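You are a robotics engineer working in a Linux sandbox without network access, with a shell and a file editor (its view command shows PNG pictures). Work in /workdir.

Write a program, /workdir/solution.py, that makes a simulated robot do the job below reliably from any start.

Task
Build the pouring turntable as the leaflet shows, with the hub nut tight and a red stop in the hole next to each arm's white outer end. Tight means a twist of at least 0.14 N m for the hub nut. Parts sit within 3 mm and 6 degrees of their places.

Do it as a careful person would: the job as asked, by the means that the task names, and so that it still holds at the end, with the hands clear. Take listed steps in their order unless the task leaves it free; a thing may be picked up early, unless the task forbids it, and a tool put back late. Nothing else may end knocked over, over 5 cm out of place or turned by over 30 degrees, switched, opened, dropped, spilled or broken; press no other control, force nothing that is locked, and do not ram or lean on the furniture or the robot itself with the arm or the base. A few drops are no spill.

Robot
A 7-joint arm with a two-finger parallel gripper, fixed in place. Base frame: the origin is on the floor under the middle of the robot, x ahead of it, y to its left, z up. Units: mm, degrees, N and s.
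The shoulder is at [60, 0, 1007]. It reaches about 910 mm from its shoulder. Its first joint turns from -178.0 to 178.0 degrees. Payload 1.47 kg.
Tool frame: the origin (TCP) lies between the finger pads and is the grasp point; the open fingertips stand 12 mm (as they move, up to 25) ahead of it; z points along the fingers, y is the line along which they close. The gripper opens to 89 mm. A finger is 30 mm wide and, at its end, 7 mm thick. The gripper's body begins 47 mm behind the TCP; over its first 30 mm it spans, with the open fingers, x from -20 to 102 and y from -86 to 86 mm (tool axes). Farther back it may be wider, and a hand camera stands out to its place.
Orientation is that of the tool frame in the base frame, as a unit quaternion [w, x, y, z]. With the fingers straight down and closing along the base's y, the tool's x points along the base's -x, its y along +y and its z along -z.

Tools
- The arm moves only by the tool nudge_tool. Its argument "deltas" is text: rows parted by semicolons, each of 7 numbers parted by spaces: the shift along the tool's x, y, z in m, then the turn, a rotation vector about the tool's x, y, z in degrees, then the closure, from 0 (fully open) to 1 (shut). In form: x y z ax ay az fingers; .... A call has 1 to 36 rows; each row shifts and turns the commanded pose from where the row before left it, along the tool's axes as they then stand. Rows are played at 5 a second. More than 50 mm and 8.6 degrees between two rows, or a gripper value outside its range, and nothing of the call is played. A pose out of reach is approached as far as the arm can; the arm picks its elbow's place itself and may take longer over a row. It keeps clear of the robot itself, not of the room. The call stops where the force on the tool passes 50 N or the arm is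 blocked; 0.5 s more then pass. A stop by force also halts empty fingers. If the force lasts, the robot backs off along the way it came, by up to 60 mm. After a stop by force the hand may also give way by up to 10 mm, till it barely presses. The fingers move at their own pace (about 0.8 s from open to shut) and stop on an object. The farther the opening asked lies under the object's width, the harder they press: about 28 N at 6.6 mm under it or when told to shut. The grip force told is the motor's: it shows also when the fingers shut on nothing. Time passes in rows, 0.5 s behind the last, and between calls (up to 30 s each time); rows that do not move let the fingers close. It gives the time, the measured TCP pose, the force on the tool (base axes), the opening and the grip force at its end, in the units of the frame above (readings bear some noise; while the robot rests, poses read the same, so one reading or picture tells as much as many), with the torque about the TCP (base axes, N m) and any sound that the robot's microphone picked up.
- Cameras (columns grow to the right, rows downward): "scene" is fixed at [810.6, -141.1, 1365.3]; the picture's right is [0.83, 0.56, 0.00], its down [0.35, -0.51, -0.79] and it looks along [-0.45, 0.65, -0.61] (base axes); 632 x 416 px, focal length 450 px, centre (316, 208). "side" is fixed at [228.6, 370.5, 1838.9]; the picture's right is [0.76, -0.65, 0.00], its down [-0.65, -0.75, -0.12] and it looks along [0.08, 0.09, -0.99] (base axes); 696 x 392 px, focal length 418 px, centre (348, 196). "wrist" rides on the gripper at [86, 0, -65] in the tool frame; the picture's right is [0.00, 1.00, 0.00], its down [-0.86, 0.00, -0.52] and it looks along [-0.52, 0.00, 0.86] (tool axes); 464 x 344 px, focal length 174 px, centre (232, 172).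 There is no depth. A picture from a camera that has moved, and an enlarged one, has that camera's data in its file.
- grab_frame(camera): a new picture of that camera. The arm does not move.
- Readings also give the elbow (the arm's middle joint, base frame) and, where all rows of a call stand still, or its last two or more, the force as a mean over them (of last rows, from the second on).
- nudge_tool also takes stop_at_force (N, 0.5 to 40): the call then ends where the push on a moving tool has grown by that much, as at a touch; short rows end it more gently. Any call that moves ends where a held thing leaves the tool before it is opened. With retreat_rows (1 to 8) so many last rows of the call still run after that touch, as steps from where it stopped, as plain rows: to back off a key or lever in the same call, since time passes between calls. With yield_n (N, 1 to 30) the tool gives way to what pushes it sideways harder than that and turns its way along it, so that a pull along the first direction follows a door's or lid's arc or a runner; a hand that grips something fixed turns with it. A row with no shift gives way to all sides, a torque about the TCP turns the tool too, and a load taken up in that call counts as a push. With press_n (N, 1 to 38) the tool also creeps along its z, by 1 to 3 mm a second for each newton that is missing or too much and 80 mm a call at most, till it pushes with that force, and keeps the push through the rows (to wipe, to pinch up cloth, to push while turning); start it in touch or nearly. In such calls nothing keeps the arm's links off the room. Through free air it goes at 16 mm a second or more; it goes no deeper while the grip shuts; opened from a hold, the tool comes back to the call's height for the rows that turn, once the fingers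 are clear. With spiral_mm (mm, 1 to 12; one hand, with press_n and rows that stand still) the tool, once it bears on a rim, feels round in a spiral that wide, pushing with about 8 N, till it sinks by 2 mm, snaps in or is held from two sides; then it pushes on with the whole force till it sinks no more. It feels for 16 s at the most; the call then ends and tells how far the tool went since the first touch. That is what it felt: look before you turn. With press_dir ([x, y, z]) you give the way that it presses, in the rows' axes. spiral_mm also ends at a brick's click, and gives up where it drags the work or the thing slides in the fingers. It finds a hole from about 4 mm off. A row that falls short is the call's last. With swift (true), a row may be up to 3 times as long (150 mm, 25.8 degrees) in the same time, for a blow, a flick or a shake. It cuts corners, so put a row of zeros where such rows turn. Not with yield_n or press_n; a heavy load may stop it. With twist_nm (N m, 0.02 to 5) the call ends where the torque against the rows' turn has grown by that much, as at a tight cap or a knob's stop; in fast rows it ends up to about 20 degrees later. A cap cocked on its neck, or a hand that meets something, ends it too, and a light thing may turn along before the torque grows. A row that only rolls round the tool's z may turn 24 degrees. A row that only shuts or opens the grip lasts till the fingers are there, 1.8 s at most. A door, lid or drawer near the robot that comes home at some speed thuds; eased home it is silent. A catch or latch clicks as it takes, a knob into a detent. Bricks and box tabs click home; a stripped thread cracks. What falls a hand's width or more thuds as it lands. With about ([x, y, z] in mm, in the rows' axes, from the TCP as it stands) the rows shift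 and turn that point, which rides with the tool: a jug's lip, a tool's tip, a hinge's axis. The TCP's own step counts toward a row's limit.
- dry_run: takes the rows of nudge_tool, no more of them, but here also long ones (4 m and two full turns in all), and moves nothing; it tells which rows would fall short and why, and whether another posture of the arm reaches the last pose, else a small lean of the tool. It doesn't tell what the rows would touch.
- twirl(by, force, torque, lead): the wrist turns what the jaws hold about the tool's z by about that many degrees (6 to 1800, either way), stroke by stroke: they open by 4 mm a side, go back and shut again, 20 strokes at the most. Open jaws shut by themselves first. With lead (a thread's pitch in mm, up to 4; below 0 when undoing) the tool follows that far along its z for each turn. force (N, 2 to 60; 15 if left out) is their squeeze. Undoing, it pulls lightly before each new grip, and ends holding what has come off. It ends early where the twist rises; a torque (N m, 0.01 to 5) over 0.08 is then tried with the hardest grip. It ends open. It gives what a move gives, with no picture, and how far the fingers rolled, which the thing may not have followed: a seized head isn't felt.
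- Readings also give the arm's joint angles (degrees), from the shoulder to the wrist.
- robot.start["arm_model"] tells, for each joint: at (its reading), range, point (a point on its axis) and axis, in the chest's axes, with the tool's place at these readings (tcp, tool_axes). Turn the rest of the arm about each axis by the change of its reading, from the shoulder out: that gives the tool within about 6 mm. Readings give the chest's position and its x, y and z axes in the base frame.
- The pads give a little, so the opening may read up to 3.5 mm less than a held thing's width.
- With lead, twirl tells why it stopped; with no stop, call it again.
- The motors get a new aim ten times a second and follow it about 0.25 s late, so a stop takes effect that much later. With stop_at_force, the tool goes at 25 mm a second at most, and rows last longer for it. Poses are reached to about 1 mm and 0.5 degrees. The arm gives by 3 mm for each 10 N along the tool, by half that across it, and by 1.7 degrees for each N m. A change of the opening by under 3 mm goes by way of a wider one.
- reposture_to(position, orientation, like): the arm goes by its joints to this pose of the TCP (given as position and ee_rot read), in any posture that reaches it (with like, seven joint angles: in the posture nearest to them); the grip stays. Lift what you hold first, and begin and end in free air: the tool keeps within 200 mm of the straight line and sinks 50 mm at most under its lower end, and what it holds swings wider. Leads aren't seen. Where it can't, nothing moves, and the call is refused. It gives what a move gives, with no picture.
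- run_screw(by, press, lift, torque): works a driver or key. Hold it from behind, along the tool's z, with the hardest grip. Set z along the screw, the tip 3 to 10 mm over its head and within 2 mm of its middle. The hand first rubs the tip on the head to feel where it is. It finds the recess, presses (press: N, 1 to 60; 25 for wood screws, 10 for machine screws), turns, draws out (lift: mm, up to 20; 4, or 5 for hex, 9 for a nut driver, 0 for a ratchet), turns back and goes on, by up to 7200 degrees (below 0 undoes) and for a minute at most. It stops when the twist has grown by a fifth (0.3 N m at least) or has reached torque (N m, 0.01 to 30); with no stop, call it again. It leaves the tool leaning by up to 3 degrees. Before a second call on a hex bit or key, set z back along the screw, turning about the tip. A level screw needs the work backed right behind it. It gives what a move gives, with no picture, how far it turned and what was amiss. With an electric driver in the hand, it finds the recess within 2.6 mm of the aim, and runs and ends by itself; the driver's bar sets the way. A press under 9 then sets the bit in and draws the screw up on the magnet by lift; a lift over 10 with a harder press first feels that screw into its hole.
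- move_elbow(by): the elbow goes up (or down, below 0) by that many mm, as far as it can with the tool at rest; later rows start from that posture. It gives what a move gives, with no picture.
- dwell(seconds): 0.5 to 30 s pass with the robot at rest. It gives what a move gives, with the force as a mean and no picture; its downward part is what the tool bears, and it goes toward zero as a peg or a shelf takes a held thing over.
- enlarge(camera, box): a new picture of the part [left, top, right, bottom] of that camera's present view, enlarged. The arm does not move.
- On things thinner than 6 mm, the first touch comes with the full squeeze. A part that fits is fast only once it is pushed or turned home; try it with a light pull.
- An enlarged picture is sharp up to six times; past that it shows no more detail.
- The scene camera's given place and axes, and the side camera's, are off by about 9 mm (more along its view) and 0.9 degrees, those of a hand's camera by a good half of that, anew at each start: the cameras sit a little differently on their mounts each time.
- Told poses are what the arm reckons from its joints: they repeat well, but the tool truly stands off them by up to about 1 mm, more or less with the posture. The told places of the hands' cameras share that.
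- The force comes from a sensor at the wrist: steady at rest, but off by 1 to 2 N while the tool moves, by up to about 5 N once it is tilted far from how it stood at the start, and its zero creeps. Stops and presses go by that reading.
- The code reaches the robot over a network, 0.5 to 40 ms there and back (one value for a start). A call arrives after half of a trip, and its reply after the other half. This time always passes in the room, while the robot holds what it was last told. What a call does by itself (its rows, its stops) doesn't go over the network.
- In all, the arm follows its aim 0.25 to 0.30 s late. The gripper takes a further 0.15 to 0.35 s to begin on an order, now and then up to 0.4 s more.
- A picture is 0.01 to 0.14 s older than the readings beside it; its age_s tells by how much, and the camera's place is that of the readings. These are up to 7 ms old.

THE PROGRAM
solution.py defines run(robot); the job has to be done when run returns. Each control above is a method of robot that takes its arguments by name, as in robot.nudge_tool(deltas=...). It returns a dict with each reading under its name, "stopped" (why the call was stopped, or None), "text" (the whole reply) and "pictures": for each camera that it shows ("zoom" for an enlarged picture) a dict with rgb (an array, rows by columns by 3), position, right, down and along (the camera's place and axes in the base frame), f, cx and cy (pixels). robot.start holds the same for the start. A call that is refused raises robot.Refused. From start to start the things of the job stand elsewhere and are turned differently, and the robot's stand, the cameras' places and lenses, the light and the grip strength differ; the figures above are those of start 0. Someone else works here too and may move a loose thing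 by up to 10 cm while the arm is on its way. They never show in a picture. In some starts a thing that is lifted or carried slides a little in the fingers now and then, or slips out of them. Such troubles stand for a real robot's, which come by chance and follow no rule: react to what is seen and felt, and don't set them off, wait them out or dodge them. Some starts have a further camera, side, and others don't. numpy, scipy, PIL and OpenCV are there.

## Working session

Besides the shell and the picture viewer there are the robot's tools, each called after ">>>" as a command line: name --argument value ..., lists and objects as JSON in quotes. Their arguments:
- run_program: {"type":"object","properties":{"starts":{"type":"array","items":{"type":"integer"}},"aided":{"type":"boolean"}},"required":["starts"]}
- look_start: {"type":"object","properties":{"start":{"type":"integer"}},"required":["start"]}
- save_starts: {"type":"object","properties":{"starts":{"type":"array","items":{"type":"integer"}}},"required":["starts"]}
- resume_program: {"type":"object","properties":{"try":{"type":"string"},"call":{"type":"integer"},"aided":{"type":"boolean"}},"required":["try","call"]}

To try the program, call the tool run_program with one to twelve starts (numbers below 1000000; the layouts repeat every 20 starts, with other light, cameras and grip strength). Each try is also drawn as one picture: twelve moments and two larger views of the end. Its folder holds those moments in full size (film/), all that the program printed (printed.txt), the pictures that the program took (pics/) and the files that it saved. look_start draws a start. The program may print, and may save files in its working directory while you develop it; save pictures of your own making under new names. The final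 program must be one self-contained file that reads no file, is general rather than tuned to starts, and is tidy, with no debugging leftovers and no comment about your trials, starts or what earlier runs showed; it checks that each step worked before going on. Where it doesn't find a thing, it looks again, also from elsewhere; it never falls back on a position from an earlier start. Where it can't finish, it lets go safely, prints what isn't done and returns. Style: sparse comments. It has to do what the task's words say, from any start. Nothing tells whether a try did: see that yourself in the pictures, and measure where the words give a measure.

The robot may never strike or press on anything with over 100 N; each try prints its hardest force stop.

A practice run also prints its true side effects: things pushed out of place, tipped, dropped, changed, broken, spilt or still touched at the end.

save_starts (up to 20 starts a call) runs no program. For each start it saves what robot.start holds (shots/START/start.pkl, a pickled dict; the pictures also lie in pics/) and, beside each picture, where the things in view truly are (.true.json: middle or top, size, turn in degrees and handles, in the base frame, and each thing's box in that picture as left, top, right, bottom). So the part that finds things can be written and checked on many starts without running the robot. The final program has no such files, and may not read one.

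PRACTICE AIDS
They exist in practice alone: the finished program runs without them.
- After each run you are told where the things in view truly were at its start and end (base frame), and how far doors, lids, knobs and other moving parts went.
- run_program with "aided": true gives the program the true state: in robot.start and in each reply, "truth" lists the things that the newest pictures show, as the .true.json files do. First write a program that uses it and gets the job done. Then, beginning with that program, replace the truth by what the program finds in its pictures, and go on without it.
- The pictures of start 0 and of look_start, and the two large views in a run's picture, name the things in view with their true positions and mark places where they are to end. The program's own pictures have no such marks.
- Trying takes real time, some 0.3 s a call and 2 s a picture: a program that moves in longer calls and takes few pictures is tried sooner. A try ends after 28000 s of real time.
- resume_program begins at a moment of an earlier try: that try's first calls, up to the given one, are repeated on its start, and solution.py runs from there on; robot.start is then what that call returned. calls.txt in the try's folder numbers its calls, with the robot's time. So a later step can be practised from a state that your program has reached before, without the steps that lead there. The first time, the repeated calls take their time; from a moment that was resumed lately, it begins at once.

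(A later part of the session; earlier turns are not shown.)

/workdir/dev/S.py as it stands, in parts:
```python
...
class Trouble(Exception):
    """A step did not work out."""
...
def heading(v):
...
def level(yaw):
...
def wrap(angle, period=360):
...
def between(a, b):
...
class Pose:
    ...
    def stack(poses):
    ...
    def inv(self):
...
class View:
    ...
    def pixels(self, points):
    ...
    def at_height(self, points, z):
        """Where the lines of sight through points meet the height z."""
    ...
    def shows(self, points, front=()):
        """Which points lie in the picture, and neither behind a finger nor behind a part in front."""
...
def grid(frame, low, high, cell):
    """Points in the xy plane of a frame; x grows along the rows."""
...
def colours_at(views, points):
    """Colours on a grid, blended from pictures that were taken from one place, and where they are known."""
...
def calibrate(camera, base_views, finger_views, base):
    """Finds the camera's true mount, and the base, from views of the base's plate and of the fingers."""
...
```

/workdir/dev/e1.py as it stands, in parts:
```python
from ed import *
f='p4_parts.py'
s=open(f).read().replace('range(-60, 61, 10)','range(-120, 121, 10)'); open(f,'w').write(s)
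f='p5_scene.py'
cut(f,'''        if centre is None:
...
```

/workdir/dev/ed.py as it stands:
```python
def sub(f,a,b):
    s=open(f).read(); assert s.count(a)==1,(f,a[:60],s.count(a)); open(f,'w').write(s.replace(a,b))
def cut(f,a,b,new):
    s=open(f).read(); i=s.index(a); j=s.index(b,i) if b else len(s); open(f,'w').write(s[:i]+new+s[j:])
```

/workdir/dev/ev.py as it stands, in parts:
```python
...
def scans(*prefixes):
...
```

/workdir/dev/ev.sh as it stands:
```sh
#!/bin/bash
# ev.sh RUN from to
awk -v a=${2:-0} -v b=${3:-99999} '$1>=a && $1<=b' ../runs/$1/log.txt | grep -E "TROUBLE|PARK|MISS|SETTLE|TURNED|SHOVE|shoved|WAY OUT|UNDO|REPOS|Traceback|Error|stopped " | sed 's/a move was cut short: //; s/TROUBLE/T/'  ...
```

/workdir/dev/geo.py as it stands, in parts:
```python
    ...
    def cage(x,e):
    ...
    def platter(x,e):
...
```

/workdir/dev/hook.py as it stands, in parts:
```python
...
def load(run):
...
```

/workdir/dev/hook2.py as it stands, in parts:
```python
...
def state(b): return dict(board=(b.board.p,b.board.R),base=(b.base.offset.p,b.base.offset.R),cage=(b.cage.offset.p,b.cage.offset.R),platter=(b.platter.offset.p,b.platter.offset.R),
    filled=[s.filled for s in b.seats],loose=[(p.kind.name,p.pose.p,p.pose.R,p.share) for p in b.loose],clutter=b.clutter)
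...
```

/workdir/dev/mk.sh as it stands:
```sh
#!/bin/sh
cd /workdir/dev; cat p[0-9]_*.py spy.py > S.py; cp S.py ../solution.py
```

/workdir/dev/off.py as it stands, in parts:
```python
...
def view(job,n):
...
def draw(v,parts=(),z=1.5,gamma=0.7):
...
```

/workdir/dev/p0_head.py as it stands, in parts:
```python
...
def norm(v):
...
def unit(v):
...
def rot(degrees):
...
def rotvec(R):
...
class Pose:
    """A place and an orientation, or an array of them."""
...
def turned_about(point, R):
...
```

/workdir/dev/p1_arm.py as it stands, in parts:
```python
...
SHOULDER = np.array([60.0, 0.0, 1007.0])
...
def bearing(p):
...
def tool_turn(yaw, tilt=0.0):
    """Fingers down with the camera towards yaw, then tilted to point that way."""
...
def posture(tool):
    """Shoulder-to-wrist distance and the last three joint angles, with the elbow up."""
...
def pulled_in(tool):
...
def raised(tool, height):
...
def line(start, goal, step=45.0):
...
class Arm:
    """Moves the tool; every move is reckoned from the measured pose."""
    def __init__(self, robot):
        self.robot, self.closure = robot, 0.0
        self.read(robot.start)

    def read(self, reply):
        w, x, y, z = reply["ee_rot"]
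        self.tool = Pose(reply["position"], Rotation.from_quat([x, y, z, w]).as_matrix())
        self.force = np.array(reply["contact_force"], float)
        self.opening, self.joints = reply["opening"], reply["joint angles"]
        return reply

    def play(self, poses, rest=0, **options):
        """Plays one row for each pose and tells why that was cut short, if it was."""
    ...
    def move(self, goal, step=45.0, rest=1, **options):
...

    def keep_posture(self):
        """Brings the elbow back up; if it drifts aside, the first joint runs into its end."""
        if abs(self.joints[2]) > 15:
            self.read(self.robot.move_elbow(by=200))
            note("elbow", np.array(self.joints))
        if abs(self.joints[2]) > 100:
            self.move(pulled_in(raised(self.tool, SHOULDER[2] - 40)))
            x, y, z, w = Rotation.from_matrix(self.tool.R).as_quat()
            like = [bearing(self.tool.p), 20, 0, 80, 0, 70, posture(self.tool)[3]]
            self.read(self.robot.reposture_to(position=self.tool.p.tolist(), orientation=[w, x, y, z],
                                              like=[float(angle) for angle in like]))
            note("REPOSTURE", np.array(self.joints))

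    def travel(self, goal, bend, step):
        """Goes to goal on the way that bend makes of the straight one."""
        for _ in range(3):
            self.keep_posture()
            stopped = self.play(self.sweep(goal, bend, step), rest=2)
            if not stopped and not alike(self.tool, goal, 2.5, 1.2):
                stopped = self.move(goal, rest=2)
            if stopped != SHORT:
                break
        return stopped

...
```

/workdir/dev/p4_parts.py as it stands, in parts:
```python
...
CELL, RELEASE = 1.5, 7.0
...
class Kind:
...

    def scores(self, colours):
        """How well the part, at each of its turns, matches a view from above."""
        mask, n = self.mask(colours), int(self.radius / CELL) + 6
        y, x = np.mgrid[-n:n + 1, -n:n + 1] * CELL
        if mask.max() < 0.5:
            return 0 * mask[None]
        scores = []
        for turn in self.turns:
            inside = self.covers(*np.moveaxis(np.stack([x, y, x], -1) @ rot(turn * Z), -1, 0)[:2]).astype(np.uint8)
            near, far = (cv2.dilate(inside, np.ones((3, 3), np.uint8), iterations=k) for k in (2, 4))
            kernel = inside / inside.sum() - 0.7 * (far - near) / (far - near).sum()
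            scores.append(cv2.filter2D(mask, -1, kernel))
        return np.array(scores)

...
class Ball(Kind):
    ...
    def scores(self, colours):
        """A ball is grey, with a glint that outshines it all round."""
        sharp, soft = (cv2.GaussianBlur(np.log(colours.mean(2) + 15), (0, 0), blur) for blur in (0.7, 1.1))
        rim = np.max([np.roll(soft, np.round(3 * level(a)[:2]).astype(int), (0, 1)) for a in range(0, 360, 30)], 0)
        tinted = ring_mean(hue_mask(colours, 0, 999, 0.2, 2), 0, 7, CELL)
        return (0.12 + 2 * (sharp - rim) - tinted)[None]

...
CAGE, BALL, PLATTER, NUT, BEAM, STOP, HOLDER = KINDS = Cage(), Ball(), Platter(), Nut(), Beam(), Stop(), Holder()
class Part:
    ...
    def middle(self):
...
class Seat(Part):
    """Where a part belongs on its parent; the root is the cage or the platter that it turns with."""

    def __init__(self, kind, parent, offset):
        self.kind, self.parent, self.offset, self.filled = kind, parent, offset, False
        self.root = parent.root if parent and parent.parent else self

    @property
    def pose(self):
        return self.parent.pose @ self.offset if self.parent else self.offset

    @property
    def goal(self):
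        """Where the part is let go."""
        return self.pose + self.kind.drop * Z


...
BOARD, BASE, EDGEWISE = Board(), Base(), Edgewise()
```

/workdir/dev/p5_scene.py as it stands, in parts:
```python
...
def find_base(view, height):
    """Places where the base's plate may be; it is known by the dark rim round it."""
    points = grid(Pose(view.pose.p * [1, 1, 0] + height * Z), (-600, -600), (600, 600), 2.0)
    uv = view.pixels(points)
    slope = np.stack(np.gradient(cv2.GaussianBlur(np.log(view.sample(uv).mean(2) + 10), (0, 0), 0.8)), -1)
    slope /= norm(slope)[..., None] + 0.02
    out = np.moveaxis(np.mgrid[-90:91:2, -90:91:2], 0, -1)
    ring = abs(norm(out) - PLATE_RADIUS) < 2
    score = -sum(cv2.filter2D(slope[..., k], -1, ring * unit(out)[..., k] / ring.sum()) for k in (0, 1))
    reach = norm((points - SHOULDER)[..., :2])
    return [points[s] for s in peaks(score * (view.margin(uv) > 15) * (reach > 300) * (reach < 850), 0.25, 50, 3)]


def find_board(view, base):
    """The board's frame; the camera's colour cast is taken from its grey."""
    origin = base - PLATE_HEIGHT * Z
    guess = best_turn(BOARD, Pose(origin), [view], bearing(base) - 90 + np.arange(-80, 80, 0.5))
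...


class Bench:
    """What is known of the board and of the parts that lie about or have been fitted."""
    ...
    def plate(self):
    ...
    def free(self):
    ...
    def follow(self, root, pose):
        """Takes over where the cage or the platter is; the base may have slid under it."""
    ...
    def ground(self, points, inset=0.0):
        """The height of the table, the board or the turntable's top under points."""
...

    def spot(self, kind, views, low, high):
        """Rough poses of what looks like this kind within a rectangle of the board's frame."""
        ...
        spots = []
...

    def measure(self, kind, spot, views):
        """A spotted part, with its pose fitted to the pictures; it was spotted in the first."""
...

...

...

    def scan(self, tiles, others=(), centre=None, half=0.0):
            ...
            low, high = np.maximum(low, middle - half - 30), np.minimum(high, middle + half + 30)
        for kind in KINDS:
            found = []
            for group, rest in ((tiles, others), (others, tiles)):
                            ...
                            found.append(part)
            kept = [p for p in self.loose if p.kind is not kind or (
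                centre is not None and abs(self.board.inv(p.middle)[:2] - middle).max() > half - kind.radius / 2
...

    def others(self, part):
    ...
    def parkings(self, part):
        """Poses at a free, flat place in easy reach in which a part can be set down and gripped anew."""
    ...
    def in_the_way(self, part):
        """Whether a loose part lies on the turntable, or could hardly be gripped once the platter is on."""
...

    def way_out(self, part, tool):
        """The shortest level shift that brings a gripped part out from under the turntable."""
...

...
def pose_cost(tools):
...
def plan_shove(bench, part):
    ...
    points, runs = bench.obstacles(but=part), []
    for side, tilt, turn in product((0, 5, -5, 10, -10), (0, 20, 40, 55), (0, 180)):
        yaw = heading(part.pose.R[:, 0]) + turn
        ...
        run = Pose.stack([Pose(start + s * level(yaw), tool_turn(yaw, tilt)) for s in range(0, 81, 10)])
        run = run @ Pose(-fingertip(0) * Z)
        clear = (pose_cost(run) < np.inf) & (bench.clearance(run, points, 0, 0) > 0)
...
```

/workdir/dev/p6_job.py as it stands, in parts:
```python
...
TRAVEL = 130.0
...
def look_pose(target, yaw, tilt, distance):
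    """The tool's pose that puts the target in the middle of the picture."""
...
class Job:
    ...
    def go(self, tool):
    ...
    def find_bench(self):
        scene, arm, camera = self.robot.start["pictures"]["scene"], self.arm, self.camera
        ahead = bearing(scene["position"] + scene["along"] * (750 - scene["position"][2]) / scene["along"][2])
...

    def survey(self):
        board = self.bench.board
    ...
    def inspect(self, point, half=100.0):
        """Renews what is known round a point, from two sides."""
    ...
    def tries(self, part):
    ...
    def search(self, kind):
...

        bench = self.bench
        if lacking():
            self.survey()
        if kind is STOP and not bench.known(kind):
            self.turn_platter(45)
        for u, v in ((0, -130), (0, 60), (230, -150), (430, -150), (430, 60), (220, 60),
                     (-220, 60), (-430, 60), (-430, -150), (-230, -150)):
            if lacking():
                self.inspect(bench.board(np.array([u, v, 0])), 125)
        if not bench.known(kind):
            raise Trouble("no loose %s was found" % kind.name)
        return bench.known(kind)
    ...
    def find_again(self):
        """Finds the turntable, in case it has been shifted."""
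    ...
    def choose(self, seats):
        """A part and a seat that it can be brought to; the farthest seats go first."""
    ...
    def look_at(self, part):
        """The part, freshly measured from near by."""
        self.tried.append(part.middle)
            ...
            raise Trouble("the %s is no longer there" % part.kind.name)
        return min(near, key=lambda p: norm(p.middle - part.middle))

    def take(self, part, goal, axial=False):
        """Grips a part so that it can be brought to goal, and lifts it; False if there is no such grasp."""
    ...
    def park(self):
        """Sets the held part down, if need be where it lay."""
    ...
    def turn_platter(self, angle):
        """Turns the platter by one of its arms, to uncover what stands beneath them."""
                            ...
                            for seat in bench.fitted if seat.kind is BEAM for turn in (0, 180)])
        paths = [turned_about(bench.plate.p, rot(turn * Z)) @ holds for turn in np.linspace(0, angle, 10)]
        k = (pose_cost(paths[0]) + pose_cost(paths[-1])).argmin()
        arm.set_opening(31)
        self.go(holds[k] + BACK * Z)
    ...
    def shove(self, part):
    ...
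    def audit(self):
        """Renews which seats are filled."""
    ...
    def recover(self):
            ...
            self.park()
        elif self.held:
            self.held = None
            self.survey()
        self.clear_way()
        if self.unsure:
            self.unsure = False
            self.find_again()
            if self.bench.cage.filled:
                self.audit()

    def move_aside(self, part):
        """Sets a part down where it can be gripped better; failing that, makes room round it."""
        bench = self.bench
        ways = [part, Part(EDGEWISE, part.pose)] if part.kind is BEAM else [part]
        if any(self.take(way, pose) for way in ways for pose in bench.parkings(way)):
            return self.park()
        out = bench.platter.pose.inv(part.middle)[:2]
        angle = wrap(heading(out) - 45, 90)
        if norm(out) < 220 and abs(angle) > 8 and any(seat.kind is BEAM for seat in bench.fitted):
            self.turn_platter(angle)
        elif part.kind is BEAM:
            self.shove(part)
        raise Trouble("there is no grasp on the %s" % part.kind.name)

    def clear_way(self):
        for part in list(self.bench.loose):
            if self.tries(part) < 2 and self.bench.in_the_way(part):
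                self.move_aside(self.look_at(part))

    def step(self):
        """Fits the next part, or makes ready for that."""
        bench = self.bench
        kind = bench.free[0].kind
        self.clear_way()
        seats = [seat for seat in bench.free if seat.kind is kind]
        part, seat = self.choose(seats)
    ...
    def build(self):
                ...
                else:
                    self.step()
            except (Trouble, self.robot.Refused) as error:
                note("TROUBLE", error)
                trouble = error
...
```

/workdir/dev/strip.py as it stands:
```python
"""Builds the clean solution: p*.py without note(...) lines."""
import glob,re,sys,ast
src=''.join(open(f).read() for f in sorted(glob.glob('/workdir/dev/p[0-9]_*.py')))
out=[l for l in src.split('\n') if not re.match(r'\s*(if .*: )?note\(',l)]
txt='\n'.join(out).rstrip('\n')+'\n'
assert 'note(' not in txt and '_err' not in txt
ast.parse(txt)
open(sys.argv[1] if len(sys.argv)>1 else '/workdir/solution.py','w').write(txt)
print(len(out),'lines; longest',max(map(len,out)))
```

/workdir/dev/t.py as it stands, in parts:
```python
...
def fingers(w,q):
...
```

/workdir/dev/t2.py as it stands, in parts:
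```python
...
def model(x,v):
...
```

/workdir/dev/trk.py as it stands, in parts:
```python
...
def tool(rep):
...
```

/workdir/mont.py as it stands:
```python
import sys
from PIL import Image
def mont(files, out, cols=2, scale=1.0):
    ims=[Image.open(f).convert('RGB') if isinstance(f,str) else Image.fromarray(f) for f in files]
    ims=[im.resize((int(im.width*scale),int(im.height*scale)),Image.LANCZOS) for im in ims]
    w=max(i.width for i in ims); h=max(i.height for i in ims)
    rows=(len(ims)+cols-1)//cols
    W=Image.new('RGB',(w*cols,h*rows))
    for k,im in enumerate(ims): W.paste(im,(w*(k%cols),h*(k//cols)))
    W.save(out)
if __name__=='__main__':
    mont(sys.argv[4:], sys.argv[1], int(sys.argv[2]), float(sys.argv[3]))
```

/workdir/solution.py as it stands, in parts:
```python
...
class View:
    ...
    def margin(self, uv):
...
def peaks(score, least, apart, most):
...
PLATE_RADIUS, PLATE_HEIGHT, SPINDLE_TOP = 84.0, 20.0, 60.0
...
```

View /tmp/m.png

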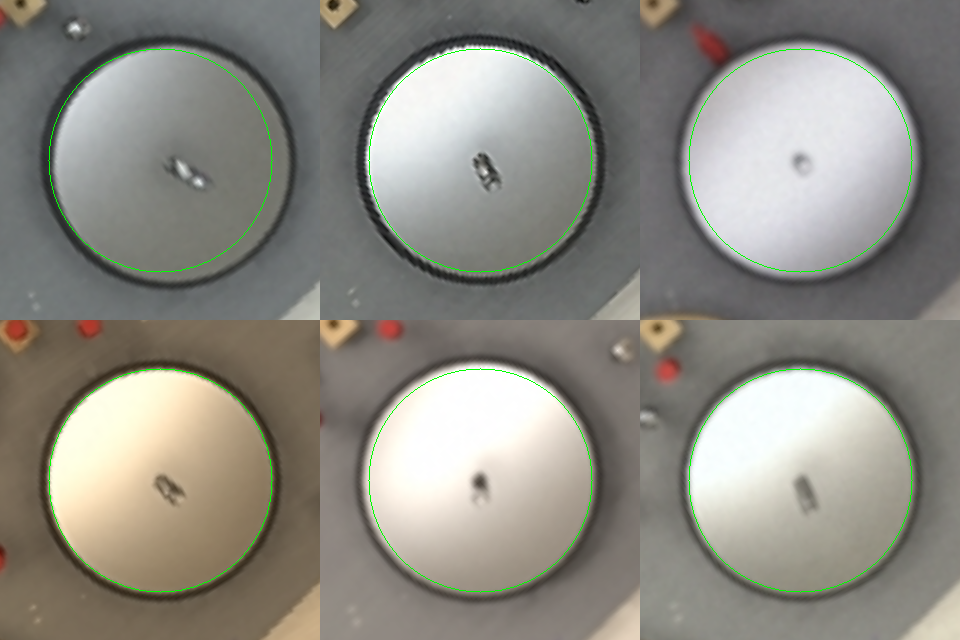

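```bash
cd /workdir/dev; python - <<'EOF'
from ed import *
cut('p5_scene.py','    out = np.moveaxis(np.mgrid[-90','def find_board(','''    out, radii = np.moveaxis(np.mgrid[-96:97:2, -96:97:2], 0, -1), PLATE_RADIUS + np.arange(-8, 9, 2)
    rings = [abs(norm(out) - radius) < 2 for radius in radii]
    scores = -np.array([sum(cv2.filter2D(slope[..., k], -1, ring * unit(out)[..., k] / ring.sum()) for k in (0, 1))
                        for ring in rings])
    reach, eye = norm((points - SHOULDER)[..., :2]), view.pose.p
    spots = peaks(scores.max(0) * (view.margin(uv) > 15) * (reach > 300) * (reach < 850), 0.35, 50, 3)
    return [eye + (points[y, x] - eye) * PLATE_RADIUS / radii[scores[:, y, x].argmax()] for y, x in spots]


''')
sub('p1_arm.py','''        self.robot, self.closure = robot, 0.0
''','''        self.robot, self.closure, self.model = robot, 0.0, robot.start["arm_model"]
''')
sub('p1_arm.py','''reply["opening"], reply["joint angles"]''','''reply["opening"], np.array(reply["joint angles"], float)''')
cut('p1_arm.py','    def keep_posture(self):','    def travel(','''    def tool_at(self, joints):
        """The tool's pose, from the chest, at these joint angles."""
        pose = Pose(self.model["tcp"], np.transpose(self.model["tool_axes"]))
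        for point, axis, turn in zip(self.model["point"][::-1], self.model["axis"][::-1], (joints - self.model["at"])[::-1]):
            pose = turned_about(point, rot(turn * np.array(axis))) @ pose
        return pose

    def unwind(self):
        """Rises, and leads the joints back to an easy posture."""
        self.move(pulled_in(raised(self.tool, SHOULDER[2] - 40)))
        easy = np.array([bearing(self.tool.p), -15, 0, 120, 0, 45, 0])
        for _ in range(12):
            turns = easy - self.joints
            turns[4:] *= abs(turns[1:4:2]).max() < 40
            if abs(turns[4:]).max() < 15 and abs(turns).max() < 40:
                break
            turns *= min(1, 45 / abs(turns).max())
            frame = self.tool @ self.tool_at(self.joints).inv
            way = [frame @ self.tool_at(self.joints + turns * t) for t in np.linspace(0, 1, 10)]
            self.play([pose for a, b in zip(way, way[1:]) for pose in line(a, b)], rest=1)
            self.read(self.robot.move_elbow(by=200))
            note("UNWIND", self.joints, self.tool.p)

    def keep_posture(self):
        """Brings the elbow back up and the wrist back round; astray, they cost the arm its reach."""
        if abs(self.joints[2]) > 15:
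            self.read(self.robot.move_elbow(by=200))
        if abs(self.joints[[0, 2, 4]]).max() > 125 or self.joints[5] < 0:
            self.unwind()

''')
EOF
./mk.sh; python t14.py 2>&1 | awk '{print $1,$2,$3,$4,$5}' | sort -k3 | head -8
cat p0_head.py p1_arm.py > ../solution.py; cat >> ../solution.py <<'EOF'
def note(*a): print(*a)
def run(robot):
    np.set_printoptions(precision=1,suppress=True)
    import pickle
    print('arm_model' in robot.start)
    if 'arm_model' not in robot.start: robot.start['arm_model']=MODEL
    arm=Arm(robot); arm.closure=1.0
    t=arm.tool_at(arm.joints); print(t.p+[0,0,1007],arm.tool.p,rotvec(t.R@arm.tool.R.T))
    arm.keep_posture()
    print(arm.travel(Pose([495,524,850],tool_turn(45)),lambda p:raised(p,870),30),arm.joints)
EOF
python - <<'EOF'
import pickle
s,cs=pickle.load(open('/workdir/runs/019_start46/calls.pkl','rb'))
open('/workdir/solution.py','a').write('MODEL=%r\n'%s['arm_model'])
EOF
```

```text
019_start46 011 [0.36, 0.35, 0.33]
019_start46 020 [0.47, 0.36, 0.34]
018_start58 007 [0.77, 0.37, 0.36]
015_start17 008 [0.83, 0.37, 0.33]
018_start46 006 [0.87, 0.36, 0.35]
019_start46 007 [0.89, 0.36, 0.35]
013_start6 004 [0.9, 0.6, 0.38]
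014_start6 004 [0.9, 0.6, 0.38]
```

>>> resume_program --try "018_start46" --call 244

```text
start 46: the program ran to its end; ended at 406 s after 18 calls; force stops 0; side effects: sp nut is still touched; picture: runs/022_start46/film.png
truly, at the start (base frame, mm): ball cage middle [713.0, 427.0, 749.0], turned -69.0 degrees; steel ball middle [691.0, 273.0, 750.0], turned -101.0 degrees; steel ball middle [428.0, 426.0, 750.0], turned 149.0 degrees; steel ball middle [681.0, 162.0, 750.0], turned -111.0 degrees; steel ball middle [400.0, 320.0, 739.0], turned -4.0 degrees; steel ball middle [738.0, 243.0, 750.0], turned -89.0 degrees; steel ball middle [502.0, 289.0, 750.0], turned -136.0 degrees; turntable platter middle [328.0, 765.0, 756.0], turned -46.0 degrees; turntable arm middle [159.0, 682.0, 748.0], turned 45.0 degrees; canvas stop middle [267.0, 461.0, 747.0], turned -12.0 degrees; turntable arm middle [200.0, 641.0, 748.0], turned 45.0 degrees; canvas stop middle [365.0, 419.0, 758.0], turned -114.0 degrees; turntable arm middle [241.0, 600.0, 748.0], turned 45.0 degrees; canvas stop middle [343.0, 375.0, 747.0], turned -33.0 degrees; turntable arm middle [282.0, 559.0, 748.0], turned 45.0 degrees; canvas stop middle [426.0, 369.0, 760.0], turned -45.0 degrees
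truly, at the end (base frame, mm): turntable platter middle [495.0, 524.0, 795.0], turned 0.0 degrees; turntable arm middle [159.0, 682.0, 748.0], turned 45.0 degrees; canvas stop middle [267.0, 461.0, 747.0], turned -12.0 degrees; turntable arm middle [200.0, 641.0, 748.0], turned 45.0 degrees; canvas stop middle [365.0, 419.0, 758.0], turned -114.0 degrees; turntable arm middle [241.0, 600.0, 748.0], turned 45.0 degrees; canvas stop middle [343.0, 375.0, 747.0], turned -33.0 degrees; turntable arm middle [282.0, 559.0, 748.0], turned 45.0 degrees; canvas stop middle [426.0, 369.0, 760.0], turned -45.0 degrees; hub nut middle [495.0, 524.0, 830.0], turned -23.0 degrees; turntable base middle [495.0, 523.0, 781.0], turned -45.0 degrees; turntable parts board middle [481.0, 509.0, 742.0], turned -45.0 degrees; turntable leaflet middle [696.0, 783.0, 863.0], turned -50.0 degrees
True
[494.  359.5 872.1] [494.3 359.  872.2] [ 0.1 -0.  -0. ]
UNWIND [  39.3   27.4  -21.2   73.8 -129.   -89.9  169.6] [ 385.6  344.2 1092.7]
UNWIND [  49.3  -14.    -8.7  118.6 -130.3  -88.3  170.8] [ 109.2  286.3 1160.3]
UNWIND [ 49.6 -14.3  -8.9 118.9 -96.6 -52.5 126.4] [ 217.7  444.  1250.8]
UNWIND [ 44.  -14.5  -4.  118.9 -63.5 -17.9  83. ] [ 398.3  451.9 1307. ]
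UNWIND [ 61.3 -15.4 -19.6 118.3 -39.9  18.8  45.4] [ 503.3  370.9 1229.6]
UNWIND [ 74.7 -17.9 -30.7 119.8 -15.7  45.7  11.3] [ 458.1  328.4 1115.8]
UNWIND [ 74.8 -17.6 -31.  119.6 -14.6  46.4  10.7] [ 456.9  328.1 1113.3]
None [ 63.9  52.3 -24.3  61.8  20.4  69.6  -4.3]
```

```bash
cd /workdir/dev; python - <<'EOF'
from ed import *
sub('p1_arm.py','''        self.robot, self.closure, self.model = robot, 0.0, robot.start["arm_model"]
''','''        self.robot, self.closure = robot, 0.0
''')
cut('p1_arm.py','    def tool_at(self, joints):','    def unwind(','''    def motion(self, joints):
        """How the tool is moved by taking the joints from their first readings to these."""
        model, motion = self.robot.start["arm_model"], Pose(0 * Z)
        for point, axis, turn in zip(model["point"], model["axis"], joints - model["at"]):
            motion = motion @ turned_about(np.add(point, self.robot.start["chest position"]), rot(turn * np.array(axis)))
        return motion

''')
sub('p1_arm.py','''            frame = self.tool @ self.tool_at(self.joints).inv
            way = [frame @ self.tool_at(self.joints + turns * t) for t in np.linspace(0, 1, 10)]
''','''            first = self.motion(self.joints).inv @ self.tool
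            way = [self.motion(self.joints + turns * t) @ first for t in np.linspace(0, 1, 10)]
''')
EOF
./mk.sh
./ev.sh 017_start24 | tail -32; awk '$1>=395 && $1<=520' ../runs/017_start24/log.txt | grep -v "elbow\|  sits\|hemmed" | cut -c1-150 | head -70
```

```text
 33   44   stopped nudge_tool INJECTED at row 2: left the tool
 33   44 T INJECTED at row 2: left the tool
221  322   stopped nudge_tool INJECTED at row 4: left the tool
221  322 T INJECTED at row 4: left the tool
252  375 lower [0.1 0.1 3.9] [ 0.1 -0.8 -0.4] stopped in row 4: the force on
253  382   stopped nudge_tool stopped in row 3: it sank and bears again, or is held from two sides; 
256  534   stopped twirl the twist at the wrist rose to the torque asked for
297  603   stopped nudge_tool INJECTED at row 0: left the tool
297  603 T INJECTED at row 0: left the tool
323  647   stopped nudge_tool INJECTED at row 7: left the tool
323  647 T INJECTED at row 7: left the tool
350  691   stopped nudge_tool INJECTED at row 4: left the tool
350  691 T INJECTED at row 4: left the tool
387  751 T the arm is no longer there
        x3
491  873 T no loose arm was found
        x2
561  947 T the arm is no longer there
        x3
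619 1009 T no loose arm was found
        x3
395  760 inspect arm:99(e2) [136.2 567.2 742.1]
395  760 plan arm 1.30 37 [ 0.   0.  23.4] 0.00 [481.2   0.5  40.5  37.3]
397  763 pregrasp arm 0.96 [0.1 0.3 0. ] [ 0.1 -0.3 -0. ] <pic 397>
400  768 gripped 24.10 [-0.1 -0.6 -0.2]
403  774 inhand arm 0.95 [ 0. -0.  1.] [-0.  -0.4 -0. ] <pic 403>
404  774 track platter 0.87 [ 0.4 -0.2 -0.3] 0.39 yaw_err 0.5 <pic 404>
406  778 lower [-0.4  0.3 -0.1] [-0.1 -0.5  2.7] 
409  781 track platter 0.91 [-0.4  0.2 -0.2] -0.27 yaw_err 0.3 <pic 409>
417  787 survey stop:91(e2) stop:85(e2) stop:86(e1) stop:82(e1)
422  793 inspect stop:84(e2) stop:87(e2) stop:89(e2) stop:84(e2) [296.1 395.9 742.1]
428  802 inspect arm:56(e9 t86/0) [430.  530.4 742.1]
434  811 inspect  [455.9 476.9 742.1]
434  811 TROUBLE the arm is no longer there
442  817 survey stop:90(e2) stop:84(e1) stop:86(e2) stop:82(e2)
447  823 inspect stop:86(e2) stop:87(e2) stop:90(e2) stop:84(e2) [296.  395.9 742.1]
453  831 inspect  [430.  530.4 742.1]
459  841 inspect  [444.5 219.1 742.1]
463  844 inspect  [586.   77.7 742.1]
467  849 inspect  [734.2 226.2 742.1]
471  853 inspect  [585.5 374.6 742.1]
476  858 inspect  [273.1 685.9 742.1]
482  864 inspect  [126.3 834.1 742.1]
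487  868 inspect  [-22.6 685.9 742.1]
491  873 inspect stop:87(e2) [118.5 544.7 742.1]
491  873 TROUBLE no loose arm was found
499  877 survey stop:90(e2) stop:86(e2) stop:86(e1) stop:82(e1)
503  882 inspect stop:86(e2) stop:88(e2) stop:89(e2) stop:85(e2) [296.  395.8 742.1]
507  888 inspect  [430.1 530.4 742.1]
511  894 inspect  [444.7 219.1 742.1]
515  898 inspect  [586.2  77.7 742.1]
520  903 inspect  [734.2 226.2 742.1]
```

```bash
cd /workdir/dev; cat show.py; awk '$1>=350 && $1<=394' ../runs/017_start24/log.txt | grep -v "elbow\|  sits\|hemmed" | cut -c1-150; python - <<'EOF'
from ev import *
ims=[]
for r in scans('017_start24'):
    if r.n in (356,357,358,428,434) or 350<r.n<390:
        print(r.n,[(t['centre'],t['yaw'],t['tilt']) for t in r.truth if 'arm' in t['name']], r.state['filled'][8:14])
        if r.n in(428,) or 350<r.n<360: ims+=[draw(v,z=1) for v in (r.tiles[2:4] if len(r.tiles)>2 else r.tiles+r.others)]
print(len(ims))
cv2.imwrite('/tmp/m.png',np.vstack([np.hstack([cv2.resize(i,(464,344)) for i in ims[k:k+2]]) for k in range(0,len(ims),2)])[...,::-1])
EOF
```

```text
import sys,glob,pickle,numpy as np,cv2
from PIL import Image
def pics(run):
    start,calls=pickle.load(open('/workdir/runs/%s/calls.pkl'%run,'rb'))
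    files=iter(sorted((f for f in glob.glob('/workdir/runs/%s/pics/*.png'%run) if '/000_' not in f),key=lambda f:int(f.split('/')[-1].split('_')[0])))
    return {k+1:next(files) for k,(n,kw,rep) in enumerate(calls) for c in rep.get('pictures',{})}
if __name__=='__main__':
    P=pics(sys.argv[1]); ims=[]
    for n in sys.argv[2:]:
        if ':' in n: P=pics(n.split(':')[0]); n=n.split(':')[1]
        n=str(max(k for k in P if k<=int(n)))
        im=np.array(Image.open(P[int(n)]).convert('RGB')); im=(255*(im/255)**0.75).astype(np.uint8)
        im=cv2.resize(im,(464,344)); cv2.putText(im,n,(4,18),0,0.6,(255,255,0),2); ims.append(im)
    w=3 if len(ims)!=4 else 2
    while len(ims)%w: ims.append(0*ims[0])
    Image.fromarray(np.vstack([np.hstack(ims[i:i+w]) for i in range(0,len(ims),w)])).save('/tmp/m.png')
350  691   stopped nudge_tool INJECTED at row 4: left the tool
350  691 TROUBLE a move was cut short: INJECTED at row 4: left the tool
357  694 survey arm:82(e2) arm:70(e2) stop:90(e2) stop:85(e2) stop:84(e1) stop:82(e1)
359  697 AGAIN 0.76 [ 0.2 -0.2 -0. ] <pic 359>
363  712 track platter 0.91 [ 0.2 -0.   0.1] 0.02 yaw_err -0.3 <pic 361>
363  712 audit xxxxxxxxxx.x......
368  720 inspect arm:46(e40) arm:94(e1) arm:76(e1) [203.3 620.2 742.1]
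368  720 plan arm 2.60 28 [-55.    0.   20.4] 0.00 [597.9   0.6  57.3 -10. ]
370  728 pregrasp arm 0.71 [-0.2  0.5  0. ] [ 0.2 -0.3 -0.2] <pic 370>
373  732 gripped 24.10 [ 0.3 -0.6  0.4]
376  738 inhand arm 0.74 [0.4 0.2 0.2] [-0.2  0.3 -0.3] <pic 376>
377  738 track platter 0.93 [-0.3 -0.1 -0.5] 0.20 yaw_err -0.1 <pic 377>
379  741 lower [0.6 0.6 0.9] [ 0.2 -0.6  2.8] 
382  744 track platter 0.62 [ 0.   0.5 -0.1] 0.25 yaw_err 0.1 <pic 382>
387  751 inspect arm:92(e2) [206.9 606.1 742.1]
387  751 TROUBLE the arm is no longer there
391  755 inspect arm:98(e2) [109.6 540.  742.1]
391  755 TROUBLE the arm is no longer there
357 [([204.0, 621.0, 748.0], 87.0, 0), ([208.0, 607.0, 762.0], 36.0, 0), ([138.0, 568.0, 748.0], 46.0, 0), ([388.0, 572.0, 795.0], 90.0, 0)] [True, True, False, True, False, False]
368 [([204.0, 621.0, 748.0], 87.0, 0), ([208.0, 607.0, 762.0], 36.0, 0), ([138.0, 568.0, 748.0], 46.0, 0), ([388.0, 572.0, 795.0], 90.0, 0)] [True, True, False, True, False, False]
387 [([471.0, 490.0, 795.0], 1.0, 0), ([457.0, 485.0, 809.0], -50.0, 0), ([138.0, 568.0, 748.0], 46.0, 0), ([387.0, 572.0, 795.0], 91.0, 0)] [True, True, True, True, False, False]
428 [([471.0, 490.0, 795.0], 0.0, 0), ([457.0, 485.0, 809.0], -50.0, 0), ([305.0, 487.0, 795.0], -179.0, 0), ([387.0, 572.0, 795.0], 91.0, 0)] [True, True, True, True, True, False]
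434 [([471.0, 490.0, 795.0], 0.0, 0), ([457.0, 485.0, 809.0], -50.0, 0), ([305.0, 487.0, 795.0], -179.0, 0), ([387.0, 572.0, 795.0], 91.0, 0)] [True, True, True, True, True, False]
4
```

View /tmp/m.png

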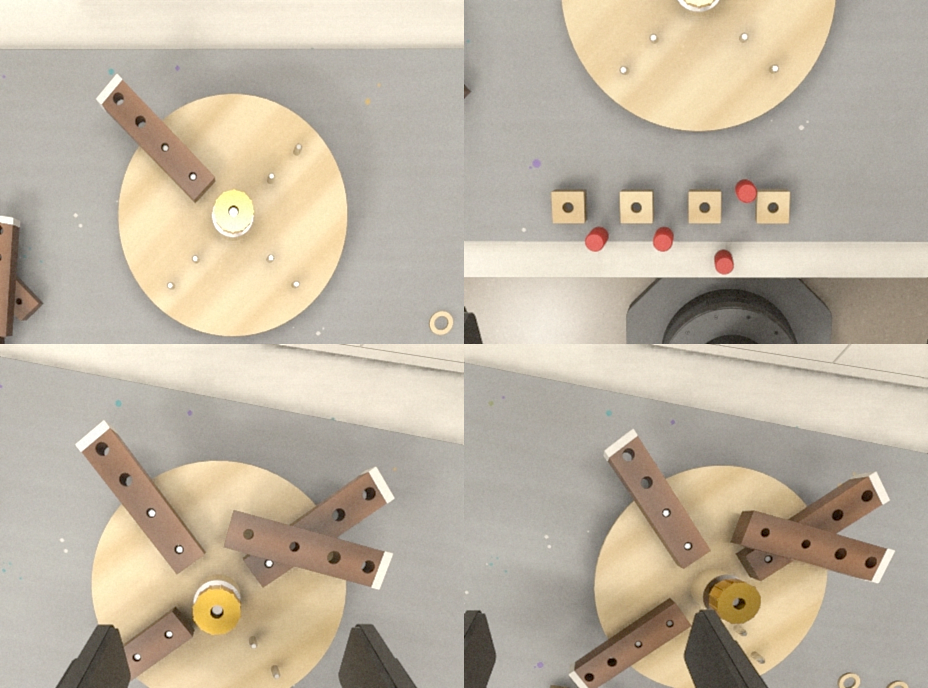

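```bash
cd /workdir/dev; ./ev.sh 017_start36 | tail -22;  python - <<'EOF'
from ev import *
R=list(scans('017_start36')); r=R[-3]
print(r.n,[(t['name'][-4:],r.bench.board.inv(np.array(t['centre'])).round(),t['yaw'],t['tilt']) for t in r.truth if 'arm' in t['name'] or 'stop' in t['name']], r.state['filled'][8:])
print([(n,r.bench.board.inv(p).round(),round(s,2)) for n,p,_,s in r.after['loose']])
ims=[draw(v,z=1.4) for v in r.tiles[:1]+r.others]
cv2.imwrite('/tmp/m.png',np.hstack([cv2.resize(i,(650,482)) for i in ims])[...,::-1])
EOF
```

```text
284  614 lower [ 0.6  0.4 -0.2] [-0.3  0.3  0.2] stopped in row 7: the force on
318  667   stopped nudge_tool INJECTED at row 8: left the tool
318  667 T INJECTED at row 8: left the tool
346  713   stopped nudge_tool INJECTED at row 5: left the tool
346  713 T INJECTED at row 5: left the tool
371  762 WAY OUT [-2.5  4.3  0. ]
384  779 SHOVE 0
384  779 T there is no grasp on the arm
388  785 SHOVE 0
388  785 T there is no grasp on the arm
392  791 SHOVE 0
392  791 T there is no grasp on the arm
449  857 SHOVE 0
449  857 T there is no grasp on the arm
506  923 SHOVE 0
506  923 T there is no grasp on the arm
563  985 SHOVE 0
563  985 T there is no grasp on the arm
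623 1050 SHOVE 0
623 1050 T there is no grasp on the arm
684 1120 SHOVE 0
684 1120 T there is no grasp on the arm
673 [(' arm', array([-59., -60.,  53.]), 179.0, 0), ('stop', array([-167.,  -45.,    7.]), 34.0, 90), (' arm', array([60., 56., 53.]), 0.0, 0), ('stop', array([ -69., -207.,    5.]), 151.0, 0), (' arm', array([-119.,   -5.,    6.]), 76.0, 0), ('stop', array([  32., -169.,   16.]), -163.0, 0), (' arm', array([-57.,  56.,  53.]), 90.0, 0), ('stop', array([  80., -121.,   16.]), -60.0, 0)] [True, True, False, True, True, True, False, False, False, False]
[('stop', array([  32., -168.,    0.]), 0.91), ('stop', array([ -69., -207.,  -11.]), 0.9), ('holder', array([  60., -159.,    0.]), 0.82), ('holder', array([   5., -159.,    0.]), 0.81), ('holder', array([ -50., -159.,    0.]), 0.87), ('holder', array([-105., -159.,    0.]), 0.93), ('stop', array([  81., -120.,    0.]), 0.91), ('arm', array([-117.,   -4.,    0.]), 0.97), ('stop', array([-149.,  -47.,    8.]), 0.98)]
```

View /tmp/m.png

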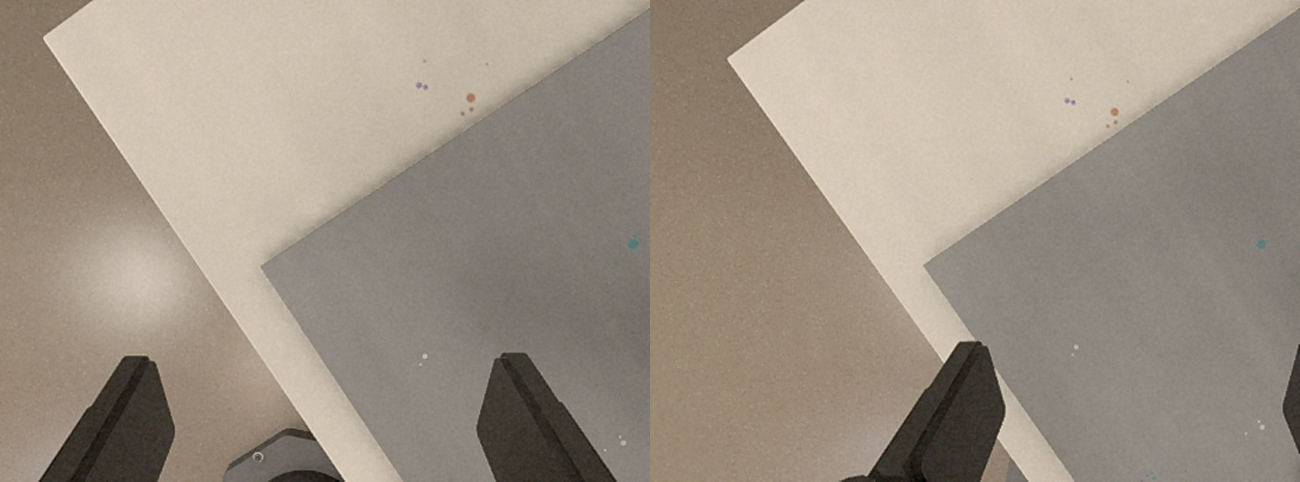

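```bash
cd /workdir/dev; python - <<'EOF'
from ev import *
R=[r for r in scans('017_start36') if r.n==384]; r=R[0]
ims=[draw(v,z=1.4) for v in r.tiles[:1]+r.others]
cv2.imwrite('/tmp/m.png',np.hstack([cv2.resize(i,(650,482)) for i in ims])[...,::-1])
EOF
```

```text
(no output)
```

View /tmp/m.png

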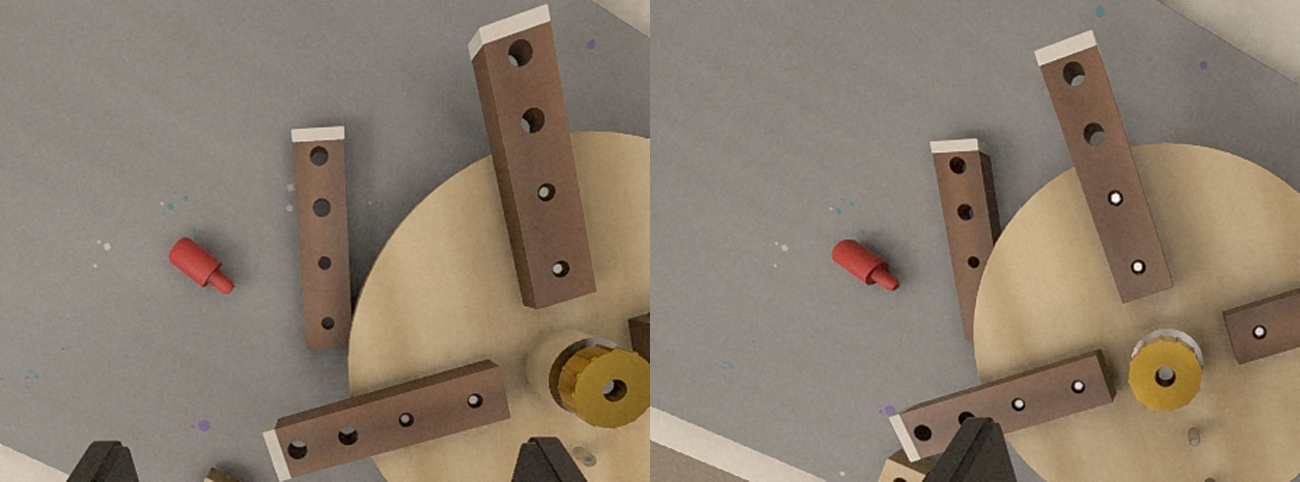

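```bash
cd /workdir/dev; python ev.py arm,platter,cage,stop,ball 017 016 > /tmp/before.txt 2>&1; tail -1 /tmp/before.txt; python - <<'EOF'
from ed import *
sub('p4_parts.py','''    def scores(self, colours):
        """How well the part, at each of its turns, matches a view from above."""
        mask, n = self.mask(colours), int(self.radius / CELL) + 6
''','''    def scores(self, colours, hidden):
        """How well the part, at each of its turns, matches a view from above."""
        mask, n = np.where(hidden, 0.35, self.mask(colours)), int(self.radius / CELL) + 6
''')
sub('p4_parts.py','''    def scores(self, colours):
        """A ball''','''    def scores(self, colours, hidden):
        """A ball''')
sub('p4_parts.py','''(0.12 + 2 * (sharp - rim) - tinted)[None]''','''(0.12 + 2 * (sharp - rim) - tinted)[None] * ~hidden''')
cut('p5_scene.py','    def spot(self','    def measure(','''    def spot(self, kind, views, low, high, rise):
        """Rough poses of what looks like this kind within a rectangle of the board's frame, rise above it."""
        frame = self.board + (rise + kind.seen_at) * Z
        points = grid(frame, low, high, CELL)
        colours, known = colours_at(views, points)
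        hidden = np.zeros(known.shape, np.uint8)
        for body in [self.plate(Z * np.c_[0:61:5])] + [
                seat.body for seat in self.fitted if seat.kind is (PLATTER if kind is HOLDER else kind)]:
            cells = (frame.inv(views[0].at_height(body, frame.p[2]))[:, :2] - low) / CELL
            cv2.fillConvexPoly(hidden, cv2.convexHull(cells.round().astype(np.int32)), 1)
        scores = kind.scores(colours, cv2.dilate(hidden, np.ones((7, 7), np.uint8)) > 0)
        score = scores.max(0) * cv2.erode(known.astype(np.uint8), np.ones((9, 9), np.uint8))
        if rise:
            score *= norm((points - self.plate.p)[..., :2]) < 120
        spots = []
        for y, x in peaks(score, kind.least_score, min(1.5 * kind.radius, 22 if kind is BEAM else 120) / CELL, 24):
            point = points[y, x]
            if all(norm((pose(kind.body) - point)[:, :2]).min() > 7 for pose, _ in spots):
                if any(view.shows(point[None])[0] for view in views) and len(spots) < kind.count + 3:
                    turn = kind.turns[scores[:, y, x].argmax()]
                    spots.append((Pose(point - kind.seen_at * Z, self.board.R @ rot(turn * Z)), score[y, x]))
        return spots

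''')
cut('p5_scene.py','''        for kind in KINDS:
            found = []''','''            kept = [p for p''','''        rises = (0, float(self.ground(self.plate.p)) + 12 - self.board.p[2])
        for kind in KINDS:
            found = []
            for (group, rest), rise in product(((tiles, others), (others, tiles)), rises[:1 + bool(kind.props)]):
                wanted = group and any(seat.kind is kind for seat in self.free) or kind is HOLDER and group is tiles
                for pose, score in self.spot(kind, group, low, high, rise) if wanted else ():
                    if all(norm((p.middle - pose.p)[:2]) > 12 or rise and p.share < 0.6 for p in found):
                        tile = max(group, key=lambda view: view.margin(view.pixels(pose.p)) / view.f)
                        part = self.measure(kind, pose, [tile, *rest])
                        twins = [p for p in found + self.fitted if p.kind is kind and norm(p.middle - part.middle) < 12]
                        if all(p.share < part.share for p in twins) and (
                                part.share > kind.least_share or score > 0.8 and group is tiles):
                            found = [p for p in found if p not in twins] + [part]
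''')
sub('p4_parts.py','''that it turns with."""

''','''that it turns with."""
    share = 1.0

''')
sub('p5_scene.py','''    def way_out(self''','''    def topmost(self, part):
        """The part, or a loose one that lies on it."""
        plan = cKDTree(part.body[:, :2])
        for other in self.others(part):
            if other.kind is not HOLDER and other.share > 0.6 and other.middle[2] > part.middle[2] + 3:
                if (plan.query(other.body[:, :2])[0] < 1).sum() > 8:
                    return self.topmost(other)
        return part

    def adopt(self, part):
        """Counts a part as fitted if it has dropped into a free seat; the nut never gets there by itself."""
        for seat in self.free:
            if seat.kind is part.kind and seat.parent.filled and norm(part.middle - seat.middle) < 2.5:
                tilt, turn = between(part.pose.axis, Z), between(part.pose.R[:, 0], seat.pose.R[:, 0])
                if {CAGE: tilt < 2, PLATTER: tilt < 2, BEAM: max(tilt, turn) < 3.5, STOP: tilt < 7}.get(part.kind):
                    if seat is seat.root:
                        self.follow(seat, part.pose)
                    seat.filled, self.loose = True, self.others(part)
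                    note("ADOPTED", part.kind.name)
                    return True
        return False

    def freeing_turn(self, part):
        """The turn of the platter that takes its arms farthest from a part beside it."""
        arms = np.array([heading(seat.pose.R[:, 0]) for seat in self.fitted if seat.kind is BEAM])
        out, turns = part.middle - self.plate.p, np.arange(-180, 180, 5)
        if not len(arms) or norm(out) > 220 or out[2] > 20:
            return 0
        return turns[np.argmax(abs(wrap(arms + turns[:, None] - heading(out))).min(1).clip(0, 100) - abs(turns) / 9)]

    def way_out(self''')
cut('p5_scene.py','''    for side, tilt, turn in product((0, 5''','''        run = run @''','''    for side, tilt, turn, twist in product((0, 6, -6, 12, -12), (0, 20, 40, 55), (0, 180), (0, 90, -90)):
        yaw = heading(part.pose.R[:, 0]) + turn
        height = part.body[:, 2].min() + 3 + 15.5 * np.sin(np.radians(tilt))
        start = Pose([*part.middle[:2], height], rot(yaw * Z))(np.array([-66 if twist else -74, side, 0]))
        run = Pose.stack([Pose(start + s * level(yaw), tool_turn(yaw + twist, tilt)) for s in range(0, 81, 10)])
''')
# job
sub('p6_job.py','''        return min(near, key=lambda p: norm(p.middle - part.middle))''','''        return self.bench.topmost(min(near, key=lambda p: norm(p.middle - part.middle)))''')
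sub('p6_job.py','''        """The part, freshly measured from near by."""''','''        """The part, or what has to come off it first, freshly measured from near by."""''')
sub('p6_job.py','''        paths = [turned_about(bench.plate.p, rot(turn * Z)) @ holds for turn in np.linspace(0, angle, 10)]
        k = (pose_cost(paths[0]) + pose_cost(paths[-1])).argmin()
''','''        paths = [turned_about(bench.plate.p, rot(turn * Z)) @ holds for turn in np.linspace(0, angle, 12)]
        k = sum(pose_cost(path) for path in paths).argmin()
''')
cut('p6_job.py','''        elif self.held:
            self.held = None
            self.survey()''','''    def step(self)''','''        elif self.held:
            self.held, self.unsure = None, True
            self.survey()
        if not self.bench.platter.filled:
            self.clear_way()
        if self.unsure:
            self.unsure = False
            self.find_again()
            if self.bench.cage.filled:
                self.audit()
            self.inspect(self.bench.plate.p, 140)

    def move_aside(self, part):
        """Sets a part down where it can be gripped better; failing that, makes room round it."""
        bench = self.bench
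        ways = [part, Part(EDGEWISE, part.pose)] if part.kind is BEAM else [part]
        if any(self.take(way, pose) for way in ways for pose in bench.parkings(way)):
            return self.park()
        angle = bench.freeing_turn(part)
        if abs(angle) > 8:
            self.turn_platter(np.clip(angle, -60, 60))
        elif part.kind is BEAM:
            self.shove(part)
        raise Trouble("there is no grasp on the %s" % part.kind.name)

    def clear_way(self):
        for part in list(self.bench.loose):
            if part in self.bench.loose and self.tries(part) < 2 and self.bench.in_the_way(part):
                part = self.look_at(part)
                if not self.bench.adopt(part):
                    self.move_aside(part)
                return self.clear_way()

''')
sub('p6_job.py','''        bench = self.bench
        kind = bench.free[0].kind
        self.clear_way()
        seats = [seat for seat in bench.free if seat.kind is kind]
        part, seat = self.choose(seats)
        part = self.look_at(part)
        if kind is NUT and between(part.pose.axis, Z) > 8 or not self.take(part, seat.goal, axial=kind is NUT):
            return self.move_aside(part)
''','''        bench = self.bench
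        kind = bench.free[0].kind
        seats = [seat for seat in bench.free if seat.kind is kind]
        part, seat = self.choose(seats)
        part = self.look_at(part)
        if bench.adopt(part):
            return
        ready = part.kind is kind and (kind is not NUT or between(part.pose.axis, Z) < 8)
        if not (ready and self.take(part, seat.goal, axial=kind is NUT)):
            return self.move_aside(part)
''')
cut('p6_job.py','''    def clear_way(self):''','''    def step(self)''','''    def clear_way(self):
        """Deals with one part that is in the way, and tells whether there was any."""
        for part in self.bench.loose:
            if self.tries(part) < 2 and self.bench.in_the_way(part):
                part = self.look_at(part)
                if not self.bench.adopt(part):
                    self.move_aside(part)
                return True
        return False

''')
sub('p6_job.py','''                else:
                    self.step()
''','''                elif not self.clear_way():
                    self.step()
''')
cut('p6_job.py','''        scene, arm, camera = self.robot.start''','''    def survey(''','''        """Looks for the base from one place after another, first where the scene camera points."""
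        scene = self.robot.start["pictures"]["scene"]
        ahead = bearing(scene["position"] + scene["along"] * (750 - scene["position"][2]) / scene["along"][2])
        for yaw in wrap(ahead + np.array([0, -20, 20, -45, 45, -90, 90])).clip(-130, 130):
            with suppress(Trouble):
                self.go(Pose((SHOULDER + 470 * level(yaw)) * [1, 1, 0] + 1100 * Z, tool_turn(yaw, 31)))
                first = self.camera.take()
                self.bench = Bench(find_board(first, self.measure_base(first)))
                self.height = self.bench.board.p[2] + TRAVEL
                return
        raise Trouble("the base was not found")

    def measure_base(self, first):
        """The place of the base that the first picture shows; the camera is calibrated on it."""
        arm, camera = self.arm, self.camera
        camera.mount = Pose(0 * Z)
        for base in find_base(first, 760):
            camera.mount, views, fingers = Pose(0 * Z), [camera.take(base, 110)], []
            if calibrate(camera, views, [], base)[1] > 0.7:
                for turn, tilt in ((95, 0), (0, 22), (-95, 0)):
                    self.go(look_pose(base, bearing(base) + turn, tilt, 240 + tilt))
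                    views.append(camera.take(base, 105))
                    fingers.append(camera.take(arm.tool(5 * Z), 45))
                base, share = calibrate(camera, views, fingers, base)
                note("calibrated", base, share, camera.mount.p)
                if share > 0.7:
                    return base
                break
        raise Trouble("the base is not in view")

''')
EOF
./mk.sh; python ev.py arm,platter,cage,stop,ball 017 016 > /tmp/after.txt 2>&1; tail -1 /tmp/after.txt; diff <(cut -d' ' -f1-5 /tmp/before.txt | sed 's/ err .*/ err/; s/FALSE .*/FALSE/') <(cut -d' ' -f1-5 /tmp/after.txt| sed 's/ err .*/ err/; s/FALSE .*/FALSE/') | grep -c '^[<>]'
```

```text
Still running in the background as job /tmp/bash_jobs.1000/c5459a2fa583 (pid 8030).
```

```bash
cat /tmp/bash_jobs.1000/c5459a2fa583/stdout; wc -l /tmp/before.txt /tmp/after.txt; tail -2 /tmp/before.txt; cd /workdir/dev; python - <<'EOF'
import pickle,glob
print({f[6:-4]:len(pickle.load(open(f,'rb'))) for f in sorted(glob.glob('scans/01[67]*'))})
EOF
```

```text
2400 things 242 faults 1348 s
  243 /tmp/before.txt
    0 /tmp/after.txt
  243 total
start39 471 insp FALSE 0.48 stop [-144.  -45.   17.]
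2400 things 242 faults 1348 s
{'016_start21': 69, '016_start22': 67, '016_start24': 77, '016_start27': 55, '016_start28': 69, '016_start30': 78, '016_start36': 76, '016_start39': 56, '017_start21': 47, '017_start22': 134, '017_start24': 90, '017_start27': 57, '017_start28': 53, '017_start30': 123, '017_start36': 84, '017_start39': 65}
```

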